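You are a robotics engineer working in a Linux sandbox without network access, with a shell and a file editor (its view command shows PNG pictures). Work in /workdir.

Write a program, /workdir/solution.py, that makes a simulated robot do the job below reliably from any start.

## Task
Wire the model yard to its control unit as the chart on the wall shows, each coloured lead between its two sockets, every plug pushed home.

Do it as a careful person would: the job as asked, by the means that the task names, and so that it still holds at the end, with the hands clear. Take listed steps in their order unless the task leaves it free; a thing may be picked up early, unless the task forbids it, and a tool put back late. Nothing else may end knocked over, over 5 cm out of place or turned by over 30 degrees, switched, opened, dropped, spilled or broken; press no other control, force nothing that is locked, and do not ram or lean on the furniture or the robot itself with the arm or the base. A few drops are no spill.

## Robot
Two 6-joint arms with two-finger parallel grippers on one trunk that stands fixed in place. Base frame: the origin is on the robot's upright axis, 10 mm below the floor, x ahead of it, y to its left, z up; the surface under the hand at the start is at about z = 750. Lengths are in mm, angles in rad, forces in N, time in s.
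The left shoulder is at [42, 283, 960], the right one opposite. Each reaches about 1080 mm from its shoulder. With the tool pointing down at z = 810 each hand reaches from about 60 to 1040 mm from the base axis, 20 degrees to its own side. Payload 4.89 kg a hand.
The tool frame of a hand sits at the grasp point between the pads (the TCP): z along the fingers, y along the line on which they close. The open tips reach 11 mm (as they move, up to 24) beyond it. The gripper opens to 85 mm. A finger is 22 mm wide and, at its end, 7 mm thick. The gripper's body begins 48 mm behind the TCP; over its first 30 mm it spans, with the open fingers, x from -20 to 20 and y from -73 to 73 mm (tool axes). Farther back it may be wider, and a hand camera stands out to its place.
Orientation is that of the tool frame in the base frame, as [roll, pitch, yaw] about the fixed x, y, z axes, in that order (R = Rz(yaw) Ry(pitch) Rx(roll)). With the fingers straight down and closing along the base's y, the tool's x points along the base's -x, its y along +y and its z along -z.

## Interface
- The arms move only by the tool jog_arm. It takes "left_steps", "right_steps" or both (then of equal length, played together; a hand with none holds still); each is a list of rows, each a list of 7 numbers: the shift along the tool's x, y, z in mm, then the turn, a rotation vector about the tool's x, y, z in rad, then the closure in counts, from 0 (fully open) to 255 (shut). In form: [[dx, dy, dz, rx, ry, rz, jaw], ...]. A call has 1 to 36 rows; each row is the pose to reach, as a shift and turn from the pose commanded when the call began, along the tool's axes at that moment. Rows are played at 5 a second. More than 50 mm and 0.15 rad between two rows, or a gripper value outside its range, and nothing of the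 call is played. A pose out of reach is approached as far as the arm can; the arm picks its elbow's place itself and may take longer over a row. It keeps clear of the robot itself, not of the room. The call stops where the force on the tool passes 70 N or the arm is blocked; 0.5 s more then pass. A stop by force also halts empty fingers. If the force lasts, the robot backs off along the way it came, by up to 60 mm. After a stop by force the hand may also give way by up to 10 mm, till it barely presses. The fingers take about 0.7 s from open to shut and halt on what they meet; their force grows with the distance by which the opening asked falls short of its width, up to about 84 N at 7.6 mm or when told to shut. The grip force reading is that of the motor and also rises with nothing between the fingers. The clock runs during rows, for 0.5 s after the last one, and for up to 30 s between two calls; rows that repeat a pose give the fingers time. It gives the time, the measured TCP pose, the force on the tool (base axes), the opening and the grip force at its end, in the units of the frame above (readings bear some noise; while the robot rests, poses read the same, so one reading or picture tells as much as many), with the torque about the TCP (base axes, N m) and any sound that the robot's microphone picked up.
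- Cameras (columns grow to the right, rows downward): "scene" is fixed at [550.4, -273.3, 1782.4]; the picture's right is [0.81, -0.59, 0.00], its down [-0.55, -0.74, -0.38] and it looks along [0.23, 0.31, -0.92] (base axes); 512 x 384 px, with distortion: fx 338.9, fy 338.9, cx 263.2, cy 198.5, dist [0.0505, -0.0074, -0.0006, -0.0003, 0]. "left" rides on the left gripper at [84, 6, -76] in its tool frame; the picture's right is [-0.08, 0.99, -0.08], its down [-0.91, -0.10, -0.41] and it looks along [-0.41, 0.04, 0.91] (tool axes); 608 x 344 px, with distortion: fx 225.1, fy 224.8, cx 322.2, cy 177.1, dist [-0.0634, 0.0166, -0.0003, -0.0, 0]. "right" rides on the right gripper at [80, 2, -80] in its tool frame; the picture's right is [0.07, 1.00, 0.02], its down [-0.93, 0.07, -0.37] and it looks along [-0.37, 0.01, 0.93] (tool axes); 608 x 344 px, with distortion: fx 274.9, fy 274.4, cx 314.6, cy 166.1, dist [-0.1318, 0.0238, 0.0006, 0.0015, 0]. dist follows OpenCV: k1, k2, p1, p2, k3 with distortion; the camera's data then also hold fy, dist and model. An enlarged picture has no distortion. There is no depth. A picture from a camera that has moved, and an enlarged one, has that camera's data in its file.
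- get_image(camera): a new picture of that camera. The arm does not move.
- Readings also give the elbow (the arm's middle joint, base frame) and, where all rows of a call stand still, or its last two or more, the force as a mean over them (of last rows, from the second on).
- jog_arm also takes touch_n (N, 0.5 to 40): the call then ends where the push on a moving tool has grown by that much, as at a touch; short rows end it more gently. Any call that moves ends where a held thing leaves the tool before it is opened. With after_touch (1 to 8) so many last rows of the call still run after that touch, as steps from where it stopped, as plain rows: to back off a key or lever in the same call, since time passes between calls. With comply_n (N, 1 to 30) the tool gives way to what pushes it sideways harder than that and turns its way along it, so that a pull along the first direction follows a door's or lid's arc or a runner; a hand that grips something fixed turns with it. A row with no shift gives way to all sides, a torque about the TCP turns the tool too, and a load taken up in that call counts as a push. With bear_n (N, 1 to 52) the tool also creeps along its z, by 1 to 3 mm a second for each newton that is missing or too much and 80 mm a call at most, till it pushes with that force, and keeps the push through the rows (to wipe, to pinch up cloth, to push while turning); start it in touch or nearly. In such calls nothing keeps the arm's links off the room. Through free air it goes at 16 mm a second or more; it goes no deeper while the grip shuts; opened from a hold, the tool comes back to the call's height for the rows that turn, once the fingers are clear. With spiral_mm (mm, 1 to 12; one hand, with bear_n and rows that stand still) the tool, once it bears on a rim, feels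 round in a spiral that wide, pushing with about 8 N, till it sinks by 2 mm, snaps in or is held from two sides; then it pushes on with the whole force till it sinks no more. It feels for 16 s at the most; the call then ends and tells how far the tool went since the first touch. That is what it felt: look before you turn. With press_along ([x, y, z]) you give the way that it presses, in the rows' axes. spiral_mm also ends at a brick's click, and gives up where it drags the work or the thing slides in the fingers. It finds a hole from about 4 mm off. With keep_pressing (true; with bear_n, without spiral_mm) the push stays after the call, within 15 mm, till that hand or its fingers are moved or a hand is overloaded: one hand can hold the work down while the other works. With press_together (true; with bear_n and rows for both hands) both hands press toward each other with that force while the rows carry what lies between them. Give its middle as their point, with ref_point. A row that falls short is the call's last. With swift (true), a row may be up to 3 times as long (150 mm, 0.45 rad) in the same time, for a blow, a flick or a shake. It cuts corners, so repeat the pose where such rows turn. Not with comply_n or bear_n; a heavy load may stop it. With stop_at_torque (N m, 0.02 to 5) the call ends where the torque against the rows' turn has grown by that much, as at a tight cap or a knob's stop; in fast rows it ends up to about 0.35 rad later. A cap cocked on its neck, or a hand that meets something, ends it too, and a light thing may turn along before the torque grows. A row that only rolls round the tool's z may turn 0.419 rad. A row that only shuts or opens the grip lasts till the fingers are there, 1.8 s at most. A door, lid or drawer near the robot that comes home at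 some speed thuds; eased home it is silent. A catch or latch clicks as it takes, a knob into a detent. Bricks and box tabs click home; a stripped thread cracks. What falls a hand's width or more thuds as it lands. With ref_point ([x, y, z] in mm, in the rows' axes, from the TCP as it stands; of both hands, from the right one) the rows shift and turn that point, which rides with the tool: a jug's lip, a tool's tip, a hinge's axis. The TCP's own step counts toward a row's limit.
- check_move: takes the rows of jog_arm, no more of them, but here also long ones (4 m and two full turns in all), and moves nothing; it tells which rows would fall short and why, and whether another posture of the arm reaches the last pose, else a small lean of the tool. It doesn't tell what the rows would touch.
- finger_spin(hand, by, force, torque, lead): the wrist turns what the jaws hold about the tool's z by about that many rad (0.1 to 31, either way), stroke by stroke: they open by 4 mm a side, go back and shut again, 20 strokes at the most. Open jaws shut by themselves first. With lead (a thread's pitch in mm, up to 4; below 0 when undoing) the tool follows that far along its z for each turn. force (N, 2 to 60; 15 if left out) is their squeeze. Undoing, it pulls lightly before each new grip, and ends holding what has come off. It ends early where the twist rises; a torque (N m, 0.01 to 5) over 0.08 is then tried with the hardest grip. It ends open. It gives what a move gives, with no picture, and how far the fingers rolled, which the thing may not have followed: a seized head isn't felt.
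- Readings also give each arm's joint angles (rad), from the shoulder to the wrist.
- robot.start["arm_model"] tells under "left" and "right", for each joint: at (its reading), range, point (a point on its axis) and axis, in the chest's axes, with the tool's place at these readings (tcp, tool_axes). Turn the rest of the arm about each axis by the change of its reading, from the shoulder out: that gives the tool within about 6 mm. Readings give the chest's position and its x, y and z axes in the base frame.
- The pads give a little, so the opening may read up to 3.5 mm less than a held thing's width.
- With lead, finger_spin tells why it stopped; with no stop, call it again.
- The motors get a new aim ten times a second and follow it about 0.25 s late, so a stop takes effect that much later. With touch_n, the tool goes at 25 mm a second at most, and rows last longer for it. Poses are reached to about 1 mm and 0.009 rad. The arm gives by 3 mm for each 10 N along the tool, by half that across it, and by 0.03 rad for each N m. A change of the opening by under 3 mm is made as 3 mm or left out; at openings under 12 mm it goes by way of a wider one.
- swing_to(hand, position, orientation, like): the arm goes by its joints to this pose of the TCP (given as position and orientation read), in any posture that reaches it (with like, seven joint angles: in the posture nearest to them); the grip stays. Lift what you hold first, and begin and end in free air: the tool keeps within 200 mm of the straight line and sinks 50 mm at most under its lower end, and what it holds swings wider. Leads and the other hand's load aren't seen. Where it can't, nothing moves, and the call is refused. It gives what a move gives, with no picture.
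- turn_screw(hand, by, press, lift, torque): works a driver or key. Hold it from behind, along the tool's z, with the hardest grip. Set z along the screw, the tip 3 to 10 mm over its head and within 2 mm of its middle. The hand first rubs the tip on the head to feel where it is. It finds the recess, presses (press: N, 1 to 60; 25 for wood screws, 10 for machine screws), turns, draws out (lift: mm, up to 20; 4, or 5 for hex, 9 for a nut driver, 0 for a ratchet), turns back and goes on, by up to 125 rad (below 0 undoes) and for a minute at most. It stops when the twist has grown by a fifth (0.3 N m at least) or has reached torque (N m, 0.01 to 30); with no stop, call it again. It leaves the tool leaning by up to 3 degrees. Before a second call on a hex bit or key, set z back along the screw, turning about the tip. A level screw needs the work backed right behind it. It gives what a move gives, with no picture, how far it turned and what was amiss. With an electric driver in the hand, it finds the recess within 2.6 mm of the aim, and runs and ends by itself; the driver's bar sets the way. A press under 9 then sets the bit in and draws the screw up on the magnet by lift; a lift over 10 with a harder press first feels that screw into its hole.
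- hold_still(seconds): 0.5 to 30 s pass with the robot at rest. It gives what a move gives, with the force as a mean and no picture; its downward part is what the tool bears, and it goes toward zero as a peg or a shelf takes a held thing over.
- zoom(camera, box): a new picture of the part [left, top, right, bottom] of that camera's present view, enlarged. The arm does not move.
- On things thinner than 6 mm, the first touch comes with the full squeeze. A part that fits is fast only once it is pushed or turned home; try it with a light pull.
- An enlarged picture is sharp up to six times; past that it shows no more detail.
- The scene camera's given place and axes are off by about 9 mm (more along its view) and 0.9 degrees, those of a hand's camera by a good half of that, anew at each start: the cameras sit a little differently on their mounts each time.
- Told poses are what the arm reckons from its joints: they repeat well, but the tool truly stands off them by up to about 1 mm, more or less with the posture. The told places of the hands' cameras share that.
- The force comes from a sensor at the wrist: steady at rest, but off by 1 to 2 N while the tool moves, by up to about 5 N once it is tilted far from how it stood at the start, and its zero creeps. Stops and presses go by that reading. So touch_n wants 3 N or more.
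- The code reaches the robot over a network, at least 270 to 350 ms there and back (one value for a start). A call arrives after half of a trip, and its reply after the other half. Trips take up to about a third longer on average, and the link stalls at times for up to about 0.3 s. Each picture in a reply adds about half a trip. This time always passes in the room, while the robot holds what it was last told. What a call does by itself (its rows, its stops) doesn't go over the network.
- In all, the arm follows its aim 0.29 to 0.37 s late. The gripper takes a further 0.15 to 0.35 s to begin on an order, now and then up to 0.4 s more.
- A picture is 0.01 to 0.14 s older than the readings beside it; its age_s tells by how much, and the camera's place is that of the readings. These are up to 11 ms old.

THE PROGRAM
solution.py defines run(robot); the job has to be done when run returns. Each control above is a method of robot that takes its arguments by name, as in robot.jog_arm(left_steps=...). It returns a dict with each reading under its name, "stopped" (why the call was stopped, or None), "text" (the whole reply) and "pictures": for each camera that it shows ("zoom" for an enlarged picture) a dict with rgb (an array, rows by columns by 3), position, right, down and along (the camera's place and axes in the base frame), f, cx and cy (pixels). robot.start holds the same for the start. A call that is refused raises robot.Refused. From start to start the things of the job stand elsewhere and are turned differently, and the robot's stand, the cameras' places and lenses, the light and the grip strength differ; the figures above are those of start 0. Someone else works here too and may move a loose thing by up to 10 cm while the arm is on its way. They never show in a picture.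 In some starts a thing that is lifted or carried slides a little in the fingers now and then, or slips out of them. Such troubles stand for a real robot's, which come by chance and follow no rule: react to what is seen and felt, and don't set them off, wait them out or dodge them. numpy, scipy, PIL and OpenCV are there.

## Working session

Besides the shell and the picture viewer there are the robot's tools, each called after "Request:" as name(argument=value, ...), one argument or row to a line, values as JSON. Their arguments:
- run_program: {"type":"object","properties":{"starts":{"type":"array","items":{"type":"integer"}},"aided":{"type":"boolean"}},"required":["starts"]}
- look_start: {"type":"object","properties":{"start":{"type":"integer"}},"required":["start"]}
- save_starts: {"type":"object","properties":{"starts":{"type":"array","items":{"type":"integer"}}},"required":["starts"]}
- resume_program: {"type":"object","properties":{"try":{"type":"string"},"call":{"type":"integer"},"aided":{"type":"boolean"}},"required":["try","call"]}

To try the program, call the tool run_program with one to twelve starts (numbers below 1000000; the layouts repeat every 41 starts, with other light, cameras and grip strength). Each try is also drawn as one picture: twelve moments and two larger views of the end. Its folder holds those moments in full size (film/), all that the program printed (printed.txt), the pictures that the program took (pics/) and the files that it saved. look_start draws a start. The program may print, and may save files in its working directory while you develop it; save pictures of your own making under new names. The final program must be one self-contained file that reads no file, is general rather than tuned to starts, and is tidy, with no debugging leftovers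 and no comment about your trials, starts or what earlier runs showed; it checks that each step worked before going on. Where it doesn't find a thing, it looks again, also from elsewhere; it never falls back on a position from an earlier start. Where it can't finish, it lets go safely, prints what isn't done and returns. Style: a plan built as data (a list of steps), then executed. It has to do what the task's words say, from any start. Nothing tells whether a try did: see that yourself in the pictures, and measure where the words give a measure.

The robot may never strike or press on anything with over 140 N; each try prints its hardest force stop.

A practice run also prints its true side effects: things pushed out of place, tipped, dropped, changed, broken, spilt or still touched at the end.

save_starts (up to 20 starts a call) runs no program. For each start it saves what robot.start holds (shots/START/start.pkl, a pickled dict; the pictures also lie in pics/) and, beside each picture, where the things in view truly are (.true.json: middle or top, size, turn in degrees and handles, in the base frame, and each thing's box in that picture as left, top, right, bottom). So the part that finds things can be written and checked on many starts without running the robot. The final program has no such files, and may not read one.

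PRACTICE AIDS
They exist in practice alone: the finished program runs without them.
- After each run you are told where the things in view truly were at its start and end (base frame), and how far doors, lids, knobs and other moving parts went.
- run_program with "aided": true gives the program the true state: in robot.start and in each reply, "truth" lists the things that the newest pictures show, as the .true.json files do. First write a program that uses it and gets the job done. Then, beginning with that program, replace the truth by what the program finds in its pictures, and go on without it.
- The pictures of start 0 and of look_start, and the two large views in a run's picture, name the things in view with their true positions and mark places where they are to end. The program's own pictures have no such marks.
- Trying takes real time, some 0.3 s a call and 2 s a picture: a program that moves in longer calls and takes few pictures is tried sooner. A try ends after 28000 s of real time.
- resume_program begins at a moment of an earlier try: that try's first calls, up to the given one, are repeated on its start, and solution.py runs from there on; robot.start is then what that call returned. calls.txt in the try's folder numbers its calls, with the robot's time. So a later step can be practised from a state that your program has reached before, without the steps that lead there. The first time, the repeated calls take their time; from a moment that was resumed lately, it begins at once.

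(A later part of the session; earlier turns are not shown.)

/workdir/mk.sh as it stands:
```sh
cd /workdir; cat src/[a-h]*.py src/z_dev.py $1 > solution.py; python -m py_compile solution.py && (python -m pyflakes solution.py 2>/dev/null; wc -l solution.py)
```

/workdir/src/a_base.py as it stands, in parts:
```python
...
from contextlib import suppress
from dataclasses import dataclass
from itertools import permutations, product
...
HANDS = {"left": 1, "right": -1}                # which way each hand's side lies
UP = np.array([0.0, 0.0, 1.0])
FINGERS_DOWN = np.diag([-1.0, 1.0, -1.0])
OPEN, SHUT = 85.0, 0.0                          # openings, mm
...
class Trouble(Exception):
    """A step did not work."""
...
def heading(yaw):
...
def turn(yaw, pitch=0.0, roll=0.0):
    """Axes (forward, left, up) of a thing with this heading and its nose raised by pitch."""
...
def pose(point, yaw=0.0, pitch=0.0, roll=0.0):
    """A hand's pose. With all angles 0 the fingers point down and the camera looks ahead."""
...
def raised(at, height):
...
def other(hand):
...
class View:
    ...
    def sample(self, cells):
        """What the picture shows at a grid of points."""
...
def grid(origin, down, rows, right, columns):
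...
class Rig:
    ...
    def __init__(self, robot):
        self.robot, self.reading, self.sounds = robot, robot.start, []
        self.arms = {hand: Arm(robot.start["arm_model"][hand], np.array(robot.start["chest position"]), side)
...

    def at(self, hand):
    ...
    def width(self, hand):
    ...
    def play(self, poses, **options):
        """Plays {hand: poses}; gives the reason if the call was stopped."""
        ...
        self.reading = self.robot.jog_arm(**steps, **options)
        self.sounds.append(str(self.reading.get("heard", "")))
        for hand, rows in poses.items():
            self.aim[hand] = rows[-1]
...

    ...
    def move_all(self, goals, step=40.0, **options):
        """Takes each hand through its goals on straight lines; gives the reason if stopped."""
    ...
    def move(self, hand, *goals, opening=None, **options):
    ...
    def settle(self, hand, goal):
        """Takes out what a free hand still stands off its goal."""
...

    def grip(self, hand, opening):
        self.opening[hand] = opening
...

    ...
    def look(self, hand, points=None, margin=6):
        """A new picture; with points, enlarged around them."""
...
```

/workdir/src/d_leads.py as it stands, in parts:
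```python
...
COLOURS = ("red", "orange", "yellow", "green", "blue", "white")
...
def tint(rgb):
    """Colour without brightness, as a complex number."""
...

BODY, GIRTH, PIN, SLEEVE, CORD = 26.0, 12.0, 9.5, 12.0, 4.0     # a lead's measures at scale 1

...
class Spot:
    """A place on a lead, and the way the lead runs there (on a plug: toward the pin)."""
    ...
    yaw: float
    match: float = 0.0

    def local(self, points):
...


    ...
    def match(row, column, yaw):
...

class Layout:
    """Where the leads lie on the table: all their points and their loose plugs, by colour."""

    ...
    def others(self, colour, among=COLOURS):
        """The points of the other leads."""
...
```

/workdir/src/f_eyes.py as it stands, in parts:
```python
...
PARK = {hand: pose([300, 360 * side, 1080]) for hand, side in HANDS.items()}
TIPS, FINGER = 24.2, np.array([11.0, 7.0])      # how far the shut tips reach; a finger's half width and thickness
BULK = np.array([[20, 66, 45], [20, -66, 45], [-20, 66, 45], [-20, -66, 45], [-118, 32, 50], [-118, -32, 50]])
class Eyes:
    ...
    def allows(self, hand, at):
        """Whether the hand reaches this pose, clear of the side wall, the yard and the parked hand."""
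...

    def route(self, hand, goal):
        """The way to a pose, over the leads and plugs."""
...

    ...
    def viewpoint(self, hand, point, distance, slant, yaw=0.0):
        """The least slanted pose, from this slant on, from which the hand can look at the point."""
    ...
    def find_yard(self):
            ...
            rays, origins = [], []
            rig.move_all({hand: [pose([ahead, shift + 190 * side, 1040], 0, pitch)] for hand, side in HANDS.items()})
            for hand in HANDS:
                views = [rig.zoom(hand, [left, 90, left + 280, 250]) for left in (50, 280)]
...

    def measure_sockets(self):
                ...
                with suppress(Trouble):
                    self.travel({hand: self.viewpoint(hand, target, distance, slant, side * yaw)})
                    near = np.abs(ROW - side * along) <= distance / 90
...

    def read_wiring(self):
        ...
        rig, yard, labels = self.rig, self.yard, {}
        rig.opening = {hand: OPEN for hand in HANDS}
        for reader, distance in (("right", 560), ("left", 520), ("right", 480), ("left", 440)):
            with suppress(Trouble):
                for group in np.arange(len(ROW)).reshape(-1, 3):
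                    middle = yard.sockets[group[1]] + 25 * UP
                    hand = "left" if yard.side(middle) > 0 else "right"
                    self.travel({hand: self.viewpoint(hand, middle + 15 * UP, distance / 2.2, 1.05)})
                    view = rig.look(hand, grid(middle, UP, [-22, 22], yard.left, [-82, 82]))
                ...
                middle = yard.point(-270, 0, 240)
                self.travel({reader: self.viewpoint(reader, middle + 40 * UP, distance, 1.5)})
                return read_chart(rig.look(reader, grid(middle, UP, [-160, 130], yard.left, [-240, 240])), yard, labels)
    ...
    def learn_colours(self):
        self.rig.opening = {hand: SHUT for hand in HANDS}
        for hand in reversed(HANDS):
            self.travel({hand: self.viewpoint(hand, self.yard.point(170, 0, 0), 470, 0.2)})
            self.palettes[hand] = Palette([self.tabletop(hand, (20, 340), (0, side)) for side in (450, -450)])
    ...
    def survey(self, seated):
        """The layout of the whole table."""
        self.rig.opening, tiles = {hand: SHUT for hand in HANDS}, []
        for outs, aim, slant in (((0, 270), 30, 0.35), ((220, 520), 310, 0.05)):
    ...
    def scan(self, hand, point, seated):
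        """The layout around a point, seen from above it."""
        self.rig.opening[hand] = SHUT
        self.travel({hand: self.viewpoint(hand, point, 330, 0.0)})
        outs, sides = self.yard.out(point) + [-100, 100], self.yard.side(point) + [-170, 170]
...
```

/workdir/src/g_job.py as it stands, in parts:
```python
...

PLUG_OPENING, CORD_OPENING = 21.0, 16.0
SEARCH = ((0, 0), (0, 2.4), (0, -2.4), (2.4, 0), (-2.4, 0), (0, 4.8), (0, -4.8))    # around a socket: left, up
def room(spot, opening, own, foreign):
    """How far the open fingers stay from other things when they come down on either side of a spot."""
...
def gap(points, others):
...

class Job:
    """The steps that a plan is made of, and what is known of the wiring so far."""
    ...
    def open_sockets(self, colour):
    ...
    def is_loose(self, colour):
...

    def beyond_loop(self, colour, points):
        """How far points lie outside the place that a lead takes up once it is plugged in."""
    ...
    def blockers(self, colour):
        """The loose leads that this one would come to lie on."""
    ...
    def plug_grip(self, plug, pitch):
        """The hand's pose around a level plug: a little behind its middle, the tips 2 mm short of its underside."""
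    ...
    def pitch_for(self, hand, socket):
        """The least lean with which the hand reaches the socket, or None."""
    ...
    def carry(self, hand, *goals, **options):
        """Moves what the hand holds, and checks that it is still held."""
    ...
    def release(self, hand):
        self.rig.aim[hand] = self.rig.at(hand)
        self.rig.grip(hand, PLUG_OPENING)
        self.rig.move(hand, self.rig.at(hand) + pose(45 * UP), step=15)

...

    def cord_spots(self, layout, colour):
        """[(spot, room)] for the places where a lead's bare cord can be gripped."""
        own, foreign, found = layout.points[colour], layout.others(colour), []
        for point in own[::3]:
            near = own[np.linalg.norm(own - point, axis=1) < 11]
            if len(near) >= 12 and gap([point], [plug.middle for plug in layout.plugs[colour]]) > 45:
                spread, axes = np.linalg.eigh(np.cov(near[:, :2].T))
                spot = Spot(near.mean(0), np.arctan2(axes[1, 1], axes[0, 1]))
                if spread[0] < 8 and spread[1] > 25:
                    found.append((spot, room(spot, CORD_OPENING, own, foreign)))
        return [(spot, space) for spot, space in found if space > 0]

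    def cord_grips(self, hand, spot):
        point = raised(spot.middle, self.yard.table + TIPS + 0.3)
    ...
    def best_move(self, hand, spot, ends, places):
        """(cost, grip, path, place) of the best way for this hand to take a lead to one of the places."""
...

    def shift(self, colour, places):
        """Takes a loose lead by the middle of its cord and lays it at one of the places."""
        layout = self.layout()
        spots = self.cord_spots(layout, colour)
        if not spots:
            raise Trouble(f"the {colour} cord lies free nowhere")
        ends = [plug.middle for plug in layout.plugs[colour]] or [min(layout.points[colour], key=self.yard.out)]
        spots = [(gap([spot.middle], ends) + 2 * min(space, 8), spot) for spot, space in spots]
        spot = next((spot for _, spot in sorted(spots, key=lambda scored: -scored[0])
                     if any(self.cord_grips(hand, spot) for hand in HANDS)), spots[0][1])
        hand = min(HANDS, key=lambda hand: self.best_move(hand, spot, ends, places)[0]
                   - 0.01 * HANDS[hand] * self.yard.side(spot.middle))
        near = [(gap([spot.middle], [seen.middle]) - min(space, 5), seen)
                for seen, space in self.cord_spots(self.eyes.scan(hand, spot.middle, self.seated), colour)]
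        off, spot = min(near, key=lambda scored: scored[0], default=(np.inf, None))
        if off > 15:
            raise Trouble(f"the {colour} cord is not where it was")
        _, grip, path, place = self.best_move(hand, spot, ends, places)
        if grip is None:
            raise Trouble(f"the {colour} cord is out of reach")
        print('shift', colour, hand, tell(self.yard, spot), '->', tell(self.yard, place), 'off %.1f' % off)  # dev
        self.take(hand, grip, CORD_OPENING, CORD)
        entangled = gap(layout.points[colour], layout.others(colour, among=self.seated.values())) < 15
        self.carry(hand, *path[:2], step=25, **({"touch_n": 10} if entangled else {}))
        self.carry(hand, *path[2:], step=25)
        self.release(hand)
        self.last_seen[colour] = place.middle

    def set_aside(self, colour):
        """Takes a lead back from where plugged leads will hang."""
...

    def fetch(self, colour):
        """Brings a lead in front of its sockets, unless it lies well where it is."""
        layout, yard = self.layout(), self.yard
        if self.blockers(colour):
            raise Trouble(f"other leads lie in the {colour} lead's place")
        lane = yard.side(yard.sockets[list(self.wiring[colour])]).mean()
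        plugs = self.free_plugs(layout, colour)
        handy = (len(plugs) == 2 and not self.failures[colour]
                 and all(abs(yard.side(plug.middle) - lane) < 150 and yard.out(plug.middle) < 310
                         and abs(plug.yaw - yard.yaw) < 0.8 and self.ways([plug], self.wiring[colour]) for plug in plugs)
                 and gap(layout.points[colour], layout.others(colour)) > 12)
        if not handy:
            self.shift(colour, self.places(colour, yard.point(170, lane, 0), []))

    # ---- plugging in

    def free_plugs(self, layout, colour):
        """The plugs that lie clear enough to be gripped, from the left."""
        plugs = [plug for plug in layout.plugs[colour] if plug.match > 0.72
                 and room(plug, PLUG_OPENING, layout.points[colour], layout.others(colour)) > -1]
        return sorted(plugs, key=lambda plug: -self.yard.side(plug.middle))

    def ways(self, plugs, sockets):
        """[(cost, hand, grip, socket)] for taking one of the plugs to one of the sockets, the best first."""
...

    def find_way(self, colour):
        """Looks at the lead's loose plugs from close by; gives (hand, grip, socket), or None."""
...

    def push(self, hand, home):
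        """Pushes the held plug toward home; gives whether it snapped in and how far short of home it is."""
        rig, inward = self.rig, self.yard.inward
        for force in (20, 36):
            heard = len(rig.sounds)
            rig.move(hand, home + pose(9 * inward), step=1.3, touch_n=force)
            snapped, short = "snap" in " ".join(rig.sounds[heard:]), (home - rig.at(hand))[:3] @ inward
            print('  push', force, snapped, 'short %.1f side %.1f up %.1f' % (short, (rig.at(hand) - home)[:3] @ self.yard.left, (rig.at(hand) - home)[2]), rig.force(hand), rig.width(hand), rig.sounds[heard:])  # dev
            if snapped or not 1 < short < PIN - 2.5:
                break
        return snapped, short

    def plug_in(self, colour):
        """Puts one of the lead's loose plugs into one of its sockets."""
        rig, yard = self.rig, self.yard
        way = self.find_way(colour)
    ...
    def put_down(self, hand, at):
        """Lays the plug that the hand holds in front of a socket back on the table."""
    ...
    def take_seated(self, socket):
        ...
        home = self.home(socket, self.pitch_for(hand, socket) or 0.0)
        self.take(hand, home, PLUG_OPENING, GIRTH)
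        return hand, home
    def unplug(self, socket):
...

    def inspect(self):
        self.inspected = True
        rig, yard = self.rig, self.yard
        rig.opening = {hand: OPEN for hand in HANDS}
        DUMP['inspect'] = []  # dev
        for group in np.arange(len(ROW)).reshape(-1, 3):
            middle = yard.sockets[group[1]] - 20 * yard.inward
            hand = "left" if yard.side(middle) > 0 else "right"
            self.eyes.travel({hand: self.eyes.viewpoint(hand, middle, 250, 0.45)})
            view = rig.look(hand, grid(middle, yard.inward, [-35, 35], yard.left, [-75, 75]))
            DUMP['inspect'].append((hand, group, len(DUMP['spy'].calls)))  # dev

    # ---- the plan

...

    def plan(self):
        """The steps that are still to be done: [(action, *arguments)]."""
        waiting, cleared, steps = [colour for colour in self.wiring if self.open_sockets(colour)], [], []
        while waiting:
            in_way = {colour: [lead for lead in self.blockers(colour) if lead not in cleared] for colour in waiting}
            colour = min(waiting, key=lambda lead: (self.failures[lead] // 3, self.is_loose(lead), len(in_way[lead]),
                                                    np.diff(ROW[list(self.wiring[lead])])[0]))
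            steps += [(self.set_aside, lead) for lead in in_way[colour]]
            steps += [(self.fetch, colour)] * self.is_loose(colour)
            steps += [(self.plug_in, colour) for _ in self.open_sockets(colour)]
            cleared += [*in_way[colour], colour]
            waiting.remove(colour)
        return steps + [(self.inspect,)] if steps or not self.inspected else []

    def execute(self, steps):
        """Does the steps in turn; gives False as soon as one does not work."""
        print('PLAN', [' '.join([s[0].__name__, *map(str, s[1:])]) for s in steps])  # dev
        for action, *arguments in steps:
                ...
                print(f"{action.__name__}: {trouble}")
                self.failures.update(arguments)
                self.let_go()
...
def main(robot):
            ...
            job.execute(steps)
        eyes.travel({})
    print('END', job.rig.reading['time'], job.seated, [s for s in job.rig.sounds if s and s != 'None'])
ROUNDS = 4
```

View /workdir/view/m.png

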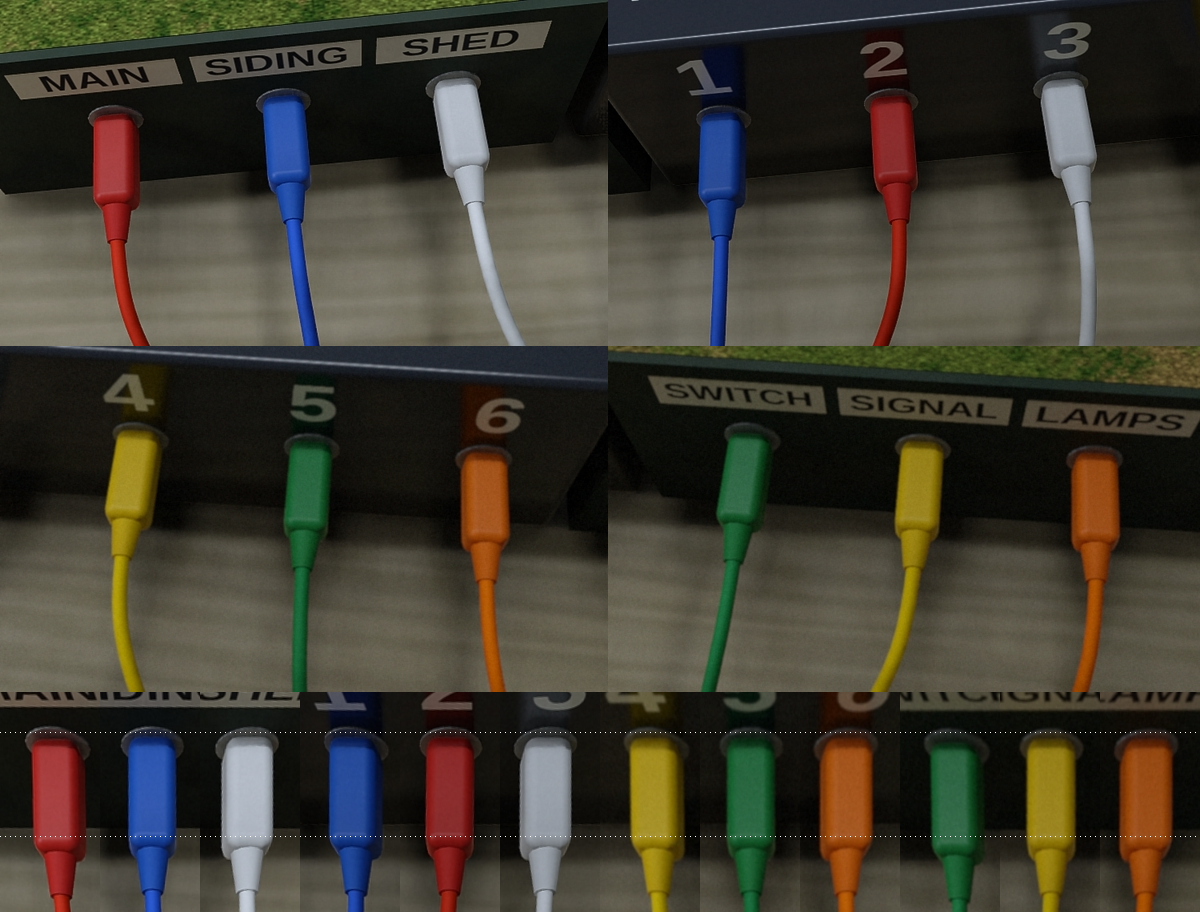

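```bash
cd /workdir && cat > ed.py <<'E'
import re
def sub(f,a,b,n=1):
    p='/workdir/src/'+f; s=open(p).read(); assert s.count(a)>=1,('missing',a); assert n==0 or s.count(a)==n,('count',s.count(a),a); open(p,'w').write(s.replace(a,b))
def fn(f,name,new):
    "replace a def (or class) by new text"
    p='/workdir/src/'+f; L=open(p).read().split('\n')
    i=[k for k,l in enumerate(L) if re.match(r'\s*(def|class) %s\b'%name,l)]; assert len(i)==1,(name,i); i=i[0]
    ind=len(L[i])-len(L[i].lstrip()); j=i+1
    while j<len(L) and (not L[j].strip() or len(L[j])-len(L[j].lstrip())>ind): j+=1
    while not L[j-1].strip(): j-=1
    new=new.strip('\n')
    open(p,'w').write('\n'.join(L[:i]+(new.split('\n') if new else [])+L[j+(0 if new else 1):]))
E
python - <<'E'
from ed import *
g='g_job.py'
fn(g,'push','''
    def push(self, hand, home):
        """Pushes the held plug till it snaps in or goes no farther; gives how far short of home it stays."""
        rig, inward = self.rig, self.yard.inward
        rig.move(hand, home + pose(3 * inward), step=1.5, touch_n=7)
        for force in (28, 52, 52):
            if not rig.snapped:
                rig.bear(hand, inward, force)
            short = (home - rig.at(hand))[:3] @ inward
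            print('  push', force, rig.snapped, 'short %.1f side %.1f up %.1f' % (short, (rig.at(hand) - home)[:3] @ self.yard.left, (rig.at(hand) - home)[2]), rig.force(hand), rig.width(hand))  # dev
            if rig.snapped or short > PIN - 1.5:
                break
        rig.bear(hand, inward, 2)
        return short
''')
fn(g,'take','''
    def take(self, hand, at, opening, least, most):
        """Comes down on something and grips it; its width has to lie between least and most."""
        rig = self.rig
        self.surveyed, self.inspected, rig.snapped, rig.opening[hand] = None, False, False, opening
        self.eyes.travel({hand: at + pose(22 * UP)})
        rig.settle(hand, at + pose(22 * UP))
        if rig.move(hand, at, step=4, touch_n=6):
            print('touched', rig.at(hand) - at)  # dev
            if rig.at(hand)[2] > at[2] + 2.2:
                raise Trouble("the fingers came down on something")
            rig.move(hand, rig.at(hand) + pose(1.2 * UP))
        if not least - 1.6 < rig.grip(hand, SHUT) / self.yard.scale < most + 1.6:
            raise Trouble(f"the fingers shut on {rig.width(hand):.1f} mm")
        print('took', hand, rig.at(hand) - at, rig.width(hand), rig.force(hand))  # dev
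''')
sub(g,"self.take(hand, grip, CORD_OPENING, CORD)","self.take(hand, grip, CORD_OPENING, CORD, CORD)")
sub(g,"self.take(hand, home, PLUG_OPENING, GIRTH)","self.take(hand, home, PLUG_OPENING, GIRTH, DIAGONAL)")
sub(g,"PLUG_OPENING, CORD_OPENING = 21.0, 16.0","PLUG_OPENING, CORD_OPENING = 20.0, 15.0")
sub('d_leads.py',"BODY, GIRTH, PIN, SLEEVE, CORD = 26.0, 12.0, 9.5, 12.0, 4.0     #","BODY, GIRTH, DIAGONAL, PIN, SLEEVE, CORD = 26.0, 12.0, 17.0, 9.5, 12.0, 4.0     #")
sub(g,"        self.rig.grip(hand, PLUG_OPENING)\n","        self.rig.grip(hand, max(CORD_OPENING, self.rig.width(hand) + 9))\n")
fn(g,'free_plugs','''
    def free_plugs(self, layout, colour):
        """The plugs that lie clear enough to be gripped, from the left."""
        plugs = [replace(plug, room=room(plug, PLUG_OPENING, layout.points[colour], layout.others(colour)))
                 for plug in layout.plugs[colour] if plug.match > 0.72]
        return sorted((plug for plug in plugs if plug.room > 1.5), key=lambda plug: -self.yard.side(plug.middle))
''')
sub('d_leads.py',"    match: float = 0.0\n","    match: float = 0.0                          # how much it looks like a plug\n    room: float = 0.0                           # to spare around the fingers\n")
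sub('a_base.py',"import dataclass","import dataclass, replace")
fn(g,'ways','''
    def best_way(self, plugs, sockets):
        """(plug, hand, grip, socket) for taking one of the plugs to one of the sockets, or None."""
        pairs = zip(plugs, sockets) if len(plugs) == len(sockets) else product(plugs, sockets)
        found = []
        for (plug, socket), (hand, side) in product(pairs, HANDS.items()):
            pitch = self.pitch_for(hand, socket)
            for askew in () if pitch is None else (0, 0.15, -0.15, 2 * np.pi, -2 * np.pi):
                grip = self.plug_grip(Spot(plug.middle, plug.yaw + askew), pitch)
                if self.eyes.allows(hand, grip):
                    cost = (gap([plug.middle], self.yard.sockets[[socket]]) + 200 * pitch + 20 * abs(askew)
                            - 8 * min(plug.room, 8) - 5 * side * np.sign(ROW[socket]))
                    found.append((cost, (plug, hand, grip, socket)))
        return cheapest(found)
''')
sub(g,"self.ways([plug], self.wiring[colour])","self.best_way([plug], self.wiring[colour])")
sub(g,"class Job:",'''def cheapest(options):
    """The choice of the least cost among (cost, choice), or None."""
    return min(options, key=lambda option: option[0], default=(0, None))[1]


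class Job:''')
fn(g,'find_way','''
    def look_at_plugs(self, colour):
        """The layout around the lead's loose plugs, from close by."""
        for _ in range(4):
            if colour not in self.last_seen:
                seen = self.layout()
            if colour not in self.last_seen:
                break
            point = self.last_seen.pop(colour)
            seen = self.eyes.scan(self.eyes.hand_near(point), point, self.seated)
            print('scan', colour, '%.0f %.0f' % (self.yard.out(point), self.yard.side(point)), [(tell(self.yard, p), round(room(p, PLUG_OPENING, seen.points[colour], seen.others(colour)))) for p in seen.plugs[colour]])  # dev
            if seen.plugs[colour]:
                self.last_seen[colour] = np.mean([plug.middle for plug in seen.plugs[colour]], 0)
                if gap([point], [self.last_seen[colour]]) < 65:
                    break
        return seen

    def nudge(self, colour, seen):
        """Takes a plug that is hemmed in by the cord behind it, and lays it where there is room."""
        yard, options = self.yard, []
        anchors = yard.sockets[[socket for socket, lead in self.seated.items() if lead == colour]]
        for plug in seen.plugs[colour]:
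            own = seen.points[colour]
            behind = plug.middle - 50 * heading(plug.yaw)
            spot = cheapest((gap([spot.middle], [behind]) + 2 * abs(plug.local(spot.middle)[1]) - 3 * min(spot.room, 5),
                             spot) for spot in self.cord_spots(seen, colour))
            if spot is None or gap([spot.middle], [behind]) > 90:
                continue
            things = np.vstack([seen.others(colour), own[np.abs(plug.local(own)[:, 1]) > 9]])
            for distance, way, hand in product((35, 60, 85), np.arange(12) * np.pi / 6, HANDS):
                step = distance * heading(way)
                goal = plug.middle + step
                if 70 < yard.out(goal) < 400 and np.all(np.linalg.norm(anchors - goal, axis=1) < 320 * yard.scale):
                    cost = (0.1 * distance - min(gap([goal], things), 40) + 0.1 * gap([spot.middle], [behind])
                            + 0.1 * abs(yard.out(goal) - 230) + 3 * (hand != self.eyes.hand_near(goal)))
                    options += [(cost + abs(grip[3]), (hand, grip, step, goal)) for grip in self.cord_grips(hand, spot)
                                if self.eyes.allows(hand, grip + pose(step))]
        if not options:
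            return
        hand, grip, step, self.last_seen[colour] = cheapest(options)
        print('nudge', colour, hand, tell(yard, Spot(grip[:3], grip[3])), step)  # dev
        self.take(hand, grip, CORD_OPENING, CORD, CORD)
        self.carry(hand, grip + pose(40 * UP), grip + pose(step + 40 * UP), grip + pose(step + 5 * UP), step=10)
        self.release(hand)
''')
fn(g,'plug_in','''
    def take_plug(self, colour):
        """Grips one of the lead's loose plugs; gives the hand, the socket and the hand's pose there."""
        for nudges_left in (2, 1, 0):
            seen = self.look_at_plugs(colour)
            way = self.best_way(self.free_plugs(seen, colour), self.open_sockets(colour))
            if way:
                plug, hand, grip, socket = way
                print('plug', colour, hand, socket, 'pitch %.2f' % grip[4])  # dev
                self.take(hand, grip, PLUG_OPENING, GIRTH, DIAGONAL if plug.room > 4 else GIRTH)
                mate = max((end.middle for end in seen.plugs[colour]), key=lambda end: gap([end], [plug.middle]))
                pull = self.yard.sockets[socket] - mate
                self.last_seen[colour] = mate + pull * [1, 1, 0] * max(0.08, 1 - 240 / np.linalg.norm(pull))
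                on_edge = (self.rig.width(hand) - self.yard.scale * GIRTH) / 2
                return hand, socket, self.home(socket, grip[4]) + pose((self.rig.at(hand)[2] - grip[2] - on_edge) * UP)
            if nudges_left:
                self.nudge(colour, seen)
        for socket in set(self.wiring[colour]) & set(self.seated):
            self.unplug(socket)
        raise Trouble(f"no {colour} plug lies free")

    def plug_in(self, colour):
        """Puts one of the lead's loose plugs into one of its sockets."""
        rig, yard = self.rig, self.yard
        hand, socket, home = self.take_plug(colour)
        start, back = rig.aim[hand], pose(-(PIN + 4) * yard.inward)
        over = home + 3 * back + pose(25 * UP)
        self.carry(hand, raised(start, over[2]), over, home + 1.5 * back, home + back, step=25)
        for left, up in SEARCH:
            aim = home + pose(left * yard.left + up * UP)
            rig.settle(hand, aim + back)
            self.push(hand, aim)
            if rig.snapped:
                self.seated[socket] = colour
                return self.release(hand)
            self.carry(hand, aim + 1.5 * back, step=5)
        self.put_down(hand, pose(start[:3], *home[3:]))
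        raise Trouble(f"the {colour} plug did not go in")
''')
fn(g,'cord_spots','''
    def cord_spots(self, layout, colour):
        """The places where a lead's bare cord can be gripped."""
        own, foreign, found = layout.points[colour], layout.others(colour), []
        for point in own[::3]:
            near = own[np.linalg.norm(own - point, axis=1) < 11]
            if len(near) >= 12 and gap([point], [plug.middle for plug in layout.plugs[colour]]) > 42:
                spread, axes = np.linalg.eigh(np.cov(near[:, :2].T))
                spot = Spot(near.mean(0), np.arctan2(axes[1, 1], axes[0, 1]))
                if spread[0] < 8 and spread[1] > 25:
                    found.append(replace(spot, room=room(spot, CORD_OPENING, own, foreign)))
        return [spot for spot in found if spot.room > 0]
''')
fn(g,'places','''
    def places(self, colour, wishes, earlier=()):
        """[(cost, spot)] for laying a lead's plugs near a wish, out of the earlier leads' way; the best first."""
        yard = self.yard
        spots = [Spot(yard.point(out, side, 0), yard.yaw + yaw)
                 for out, side, yaw in product(range(120, 301, 15), range(-420, 421, 15), (0, 0.3, -0.3))]
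        outline = np.array(list(product(range(-190, 51, 20), (-36, 0, 36), [0])))
        covered = np.array([spot.middle + outline @ turn(spot.yaw).T for spot in spots])
        space = cKDTree(self.layout().others(colour)).query(covered, distance_upper_bound=50)[0].min(1)
        costs = np.array([gap([spot.middle], wishes) + 100 * abs(spot.yaw - yard.yaw) for spot in spots])
        for lead in earlier:
            space = np.minimum(space, self.beyond_loop(lead, covered).min(1))
            costs += 1.5 * np.maximum(0, 130 - np.abs(yard.side(covered).mean(1) - self.lane(lead)))
        costs += 0.3 * np.maximum(0, 50 - space) ** 2
        return [(costs[k], spots[k]) for k in np.argsort(costs)]
''')
sub(g,"    def beyond_loop(",'''    def lane(self, colour):
        """How far to the left the middle between the lead's sockets lies."""
        return self.yard.side(self.yard.sockets[list(self.wiring[colour])]).mean()

    def beyond_loop(''')
fn(g,'shift','''
    def shift(self, colour, places):
        """Lays a loose lead at one of the places. Held a little off its middle, its plugs land one behind the other."""
        layout = self.layout()
        spots = [spot for spot in self.cord_spots(layout, colour) if any(self.cord_grips(hand, spot) for hand in HANDS)]
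        if not spots:
            raise Trouble(f"the {colour} cord lies free nowhere")
        ends = [plug.middle for plug in layout.plugs[colour]] or [min(layout.points[colour], key=self.yard.out)]
        bend = max(layout.points[colour], key=lambda point: gap([point], ends))
        wanted = cheapest((abs(gap([spot.middle], [bend]) - 20) - 3 * min(spot.room, 6), spot) for spot in spots)
        hand = cheapest((self.best_move(hand, wanted, ends, places)[0] - 0.01 * side * self.yard.side(bend), hand)
                        for hand, side in HANDS.items())
        spot = cheapest((gap([spot.middle], [wanted.middle]) - 2 * min(spot.room, 5), spot)
                        for spot in self.cord_spots(self.eyes.scan(hand, wanted.middle, self.seated), colour))
        if spot is None or gap([spot.middle], [wanted.middle]) > 25:
            raise Trouble(f"the {colour} cord is not where it was")
        _, grip, path, place = self.best_move(hand, spot, ends, places)
        if grip is None:
            raise Trouble(f"the {colour} cord is out of reach")
        print('shift', colour, hand, tell(self.yard, spot), '->', tell(self.yard, place))  # dev
        self.take(hand, grip, CORD_OPENING, CORD, CORD)
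        entangled = gap(layout.points[colour], layout.others(colour, among=self.seated.values())) < 15
        self.carry(hand, *path[:2], step=25, **({"touch_n": 10} if entangled else {}))
        self.carry(hand, *path[2:], step=25)
        self.release(hand)
        self.last_seen[colour] = place.middle
''')
fn(g,'set_aside','''
    def set_aside(self, colour, earlier):
        """Takes a lead back from where the leads that are plugged in earlier will hang."""
        sides = (self.lane(colour), self.side_of(colour))
        self.shift(colour, self.places(colour, [self.yard.point(260, side, 0) for side in sides], earlier))
''')
sub(g,"    def lane(",'''    def side_of(self, colour):
        points = self.layout().points[colour]
        return self.yard.side(points).mean() if len(points) else self.lane(colour)

    def lane(''')
fn(g,'fetch','''
    def fetch(self, colour):
        """Brings a lead in front of its sockets, unless it lies well where it is."""
        layout, yard, lane = self.layout(), self.yard, self.lane(colour)
        if self.blockers(colour):
            raise Trouble(f"other leads lie in the {colour} lead's place")
        plugs = layout.plugs[colour]
        handy = (len(plugs) == 2 and self.failures[colour] < 2 and gap(layout.points[colour], layout.others(colour)) > 8
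                 and all(abs(yard.side(plug.middle) - lane) < 150 and yard.out(plug.middle) < 320
                         and abs(plug.yaw - yard.yaw) < 0.9 for plug in plugs)
                 and self.best_way(self.free_plugs(layout, colour), self.wiring[colour])
                 and all(self.best_way([plug], self.wiring[colour]) and yard.out(plug.middle) > 75 for plug in plugs))
        if not handy:
            self.shift(colour, self.places(colour, [yard.point(190, lane, 0)]))
''')
fn(g,'inspect','''
    def inspect(self):
        """Looks at every plug; one that does not look home is felt for and pushed again."""
        for socket in self.eyes.doubtful_sockets(self.seated):
            try:
                hand, home = self.take_seated(socket)
            except Trouble:
                del self.seated[socket]
                raise
            self.push(hand, home)
            self.release(hand)
        self.inspected = True
''')
fn(g,'plan','''
    def plan(self):
        """The steps that are still to be done: [(action, *arguments)]."""
        order = sorted(filter(self.open_sockets, self.wiring), key=lambda lead: (
            self.failures[lead] // 3, self.is_loose(lead), abs(self.side_of(lead) - self.lane(lead))))
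        steps, cleared = [], set()
        for colour in order:
            cleared.add(colour)
            for lead in self.blockers(colour):
                if lead not in cleared:
                    steps.append((self.set_aside, lead, tuple(order[:order.index(lead)])))
                    cleared.add(lead)
            if self.is_loose(colour):
                steps.append((self.fetch, colour))
            steps += [(self.plug_in, colour) for _ in self.open_sockets(colour)]
        return steps + [(self.inspect,)] if steps or not self.inspected else []
''')
sub(g,"self.failures.update(arguments)","self.failures.update(arguments[:1])")
sub(g,"' '.join([s[0].__name__, *map(str, s[1:])]) for s in steps]","' '.join([s[0].__name__, *map(str, s[1:2])]) for s in steps if s[0].__name__ != 'plug_in']")
sub(g,"job.seated, [s for s in job.rig.sounds if s and s != 'None'])","len(job.seated), job.inspected, Counter(c['reply'].get('heard') for c in robot.calls))")
sub(g,"ROUNDS = 4","ROUNDS = 6")
a='a_base.py'
sub(a,"self.robot, self.reading, self.sounds = robot, robot.start, []","self.robot, self.reading = robot, robot.start\n        self.snapped = False                    # whether a plug was last heard going in, not coming out")
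sub(a,'''        self.sounds.append(str(self.reading.get("heard", "")))
''','''        heard = str(self.reading.get("heard"))
        if "snap" in heard or "pop" in heard:
            self.snapped = heard.rfind("snap") > heard.rfind("pop")
''')
sub(a,"    def grip(self, hand, opening):",'''    def bear(self, hand, way, force):
        """Presses that way with this force, and gives way to the sides."""
        along = way @ turn(*self.aim[hand][3:]) @ FINGERS_DOWN
        self.play({hand: [self.aim[hand]] * 8}, bear_n=force, comply_n=4, press_along=[*map(float, along)])
        self.aim[hand] = self.at(hand)

    def grip(self, hand, opening):''')
e='f_eyes.py'
sub(e,'''        self.rig.opening[hand] = SHUT
        self.travel({hand: self.viewpoint(hand, point, 330''','''        self.rig.opening[hand] = OPEN
        self.travel({hand: self.viewpoint(hand, point, 330''')
sub(e,"    def route(",'''    def hand_near(self, point):
        """The hand on the point's side; near the middle, the one that is out already."""
        return max(HANDS, key=lambda hand: HANDS[hand] * self.yard.side(point) + 180 * (not self.is_parked(hand)))

    def is_parked(self, hand):
        return np.linalg.norm(self.rig.aim[hand] - PARK[hand]) < 20

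    def route(''')
fn(e,'route','')
fn(e,'travel','''
    def travel(self, goals, opening):
        """Takes the hands to {hand: pose}, over the leads and plugs; a hand that has none is parked first."""
        rig, safe = self.rig, self.yard.table + 115
        idle = {hand: PARK[hand] for hand in HANDS if hand not in goals and not self.is_parked(hand)}
        for hand in HANDS:
            if rig.aim[hand][2] < safe - 20:
                rig.move(hand, raised(rig.aim[hand], safe), step=25)
        for moves in filter(None, (idle, goals)):
            rig.opening.update({hand: opening for hand in moves})
            if rig.move_all({hand: [raised(goal, max(goal[2], safe)), goal] for hand, goal in moves.items()}):
                raise Trouble("an arm was stopped on its way")
''')
s=open('src/'+e).read()
s=s.replace("slant, side * yaw)})","slant, side * yaw)}, SHUT)").replace("1.05)})","1.05)}, OPEN)").replace("distance, 1.5)})","distance, 1.5)}, OPEN)").replace("470, 0.2)})","470, 0.2)}, SHUT)")
s=s.replace("for hand, side in HANDS.items()})\n            tiles","for hand, side in HANDS.items()}, SHUT)\n            tiles").replace("330, 0.0)})","330, 0.0)}, OPEN)")
s=s.replace("        rig.opening = {hand: OPEN for hand in HANDS}\n","").replace("        self.rig.opening = {hand: SHUT for hand in HANDS}\n","").replace("self.rig.opening, tiles = {hand: SHUT for hand in HANDS}, []","tiles = []").replace("        self.rig.opening[hand] = OPEN\n","")
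s+='''
    def doubtful_sockets(self, seated):
        """The sockets among {socket: colour} where no plug of that colour is seen flush with the ring."""
        yard, doubtful = self.yard, []
        for hand, group in GROUPS:
            middle = yard.sockets[group[1]] - 20 * yard.inward
            self.travel({hand: self.viewpoint(hand, middle, 250, 0.45)}, OPEN)
            view = self.rig.look(hand, grid(middle, yard.inward, [-35, 35], yard.left, [-75, 75]))
            doubtful += [socket for socket in group if socket in seated
                         and not looks_home(view, yard, socket, seated[socket], self.palettes[hand])]
        return doubtful
'''
s=s.replace('''                for group in np.arange(len(ROW)).reshape(-1, 3):
                    middle = yard.sockets[group[1]] + 25 * UP
                    hand = "left" if yard.side(middle) > 0 else "right"
''','''                for hand, group in GROUPS:
                    middle = yard.sockets[group[1]] + 25 * UP
''')
s=s.replace("TIPS, FINGER =",'''GROUPS = (("left", (0, 1, 2)), ("left", (3, 4, 5)), ("right", (9, 10, 11)), ("right", (6, 7, 8)))  # seen together
TIPS, FINGER =''')
open('src/'+e,'w').write(s)
sub(g,'''        self.surveyed, self.inspected, rig.snapped, rig.opening[hand] = None, False, False, opening
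        self.eyes.travel({hand: at + pose(22 * UP)})''','''        self.surveyed, self.inspected, rig.snapped = None, False, False
        self.eyes.travel({hand: at + pose(22 * UP)}, opening)''')
sub(g,"eyes.travel({})","eyes.travel({}, OPEN)")
sub(g,"self.rig.move(hand, self.rig.at(hand) + pose(45 * UP), step=15)","self.rig.move(hand, self.rig.at(hand) + pose(20 * UP), self.rig.at(hand) + pose(75 * UP), step=19)")
sub('d_leads.py',"class Layout:",'''def looks_home(view, yard, socket, colour, palette):
    """Whether a plug of this colour is seen reaching right up to the socket's ring."""
    top = yard.sockets[socket] + yard.scale * GIRTH / 2 * UP
    front, body, beside = (np.median(view.sample(grid(top, -yard.inward, outs, yard.left, sides)), (0, 1)) + 4
                           for outs, sides in (((3, 3.5, 4), (-2, 0, 2)), (range(8, 19), (-2, 0, 2)),
                                               (range(8, 19), (-15, 15))))
    unlike = np.abs(tint(np.array(palette.leads)) - tint(body))
    print('  home?', socket, colour, '%.2f %.2f' % (np.linalg.norm(front - body) / np.linalg.norm(body), np.linalg.norm(beside - body) / np.linalg.norm(body)), unlike.round(2))  # dev
    return (np.linalg.norm(front - body) < 0.3 * np.linalg.norm(body) < np.linalg.norm(beside - body)
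            and unlike[COLOURS.index(colour)] < unlike.min() + 0.08)


class Layout:''')
E
cat > lg.py <<'E'
"""lg.py NNN [starts] [-v]: short logs"""
import sys,glob,re
n=sys.argv[1]; v='-v' in sys.argv; ss=[a for a in sys.argv[2:] if a[0]!='-']
for p in sorted(glob.glob(f'/workdir/runs/{n}_start*/log.txt'),key=lambda p:int(re.findall(r'start(\d+)',p)[0])):
    s=re.findall(r'start(\d+)',p)[0]
    if ss and s not in ss: continue
    L=open(p).read().split('\n'); T='\n'.join(L)
    print('#####',s,'shifts',T.count('] shift'),'nudges',T.count('] nudge'),'pushes',[T.count('push 28 True'),T.count('push 52 True')],'tries',T.count('push 28'))
    for l in L:
        if v:
            if not re.search(r'\] (took|survey|sightings|sockets|palette|\{)|home\?|== .*(plug_in|find|meas|read|learn)',l): print(re.sub(r' m0.00|[\'()]','',l)[:170])
        elif re.search(r'\] (\w+: |END|nudge)|^[^\[]|Traceback',l): print(l[:170])
E
sh mk.sh
```

```text
1259 solution.py
```

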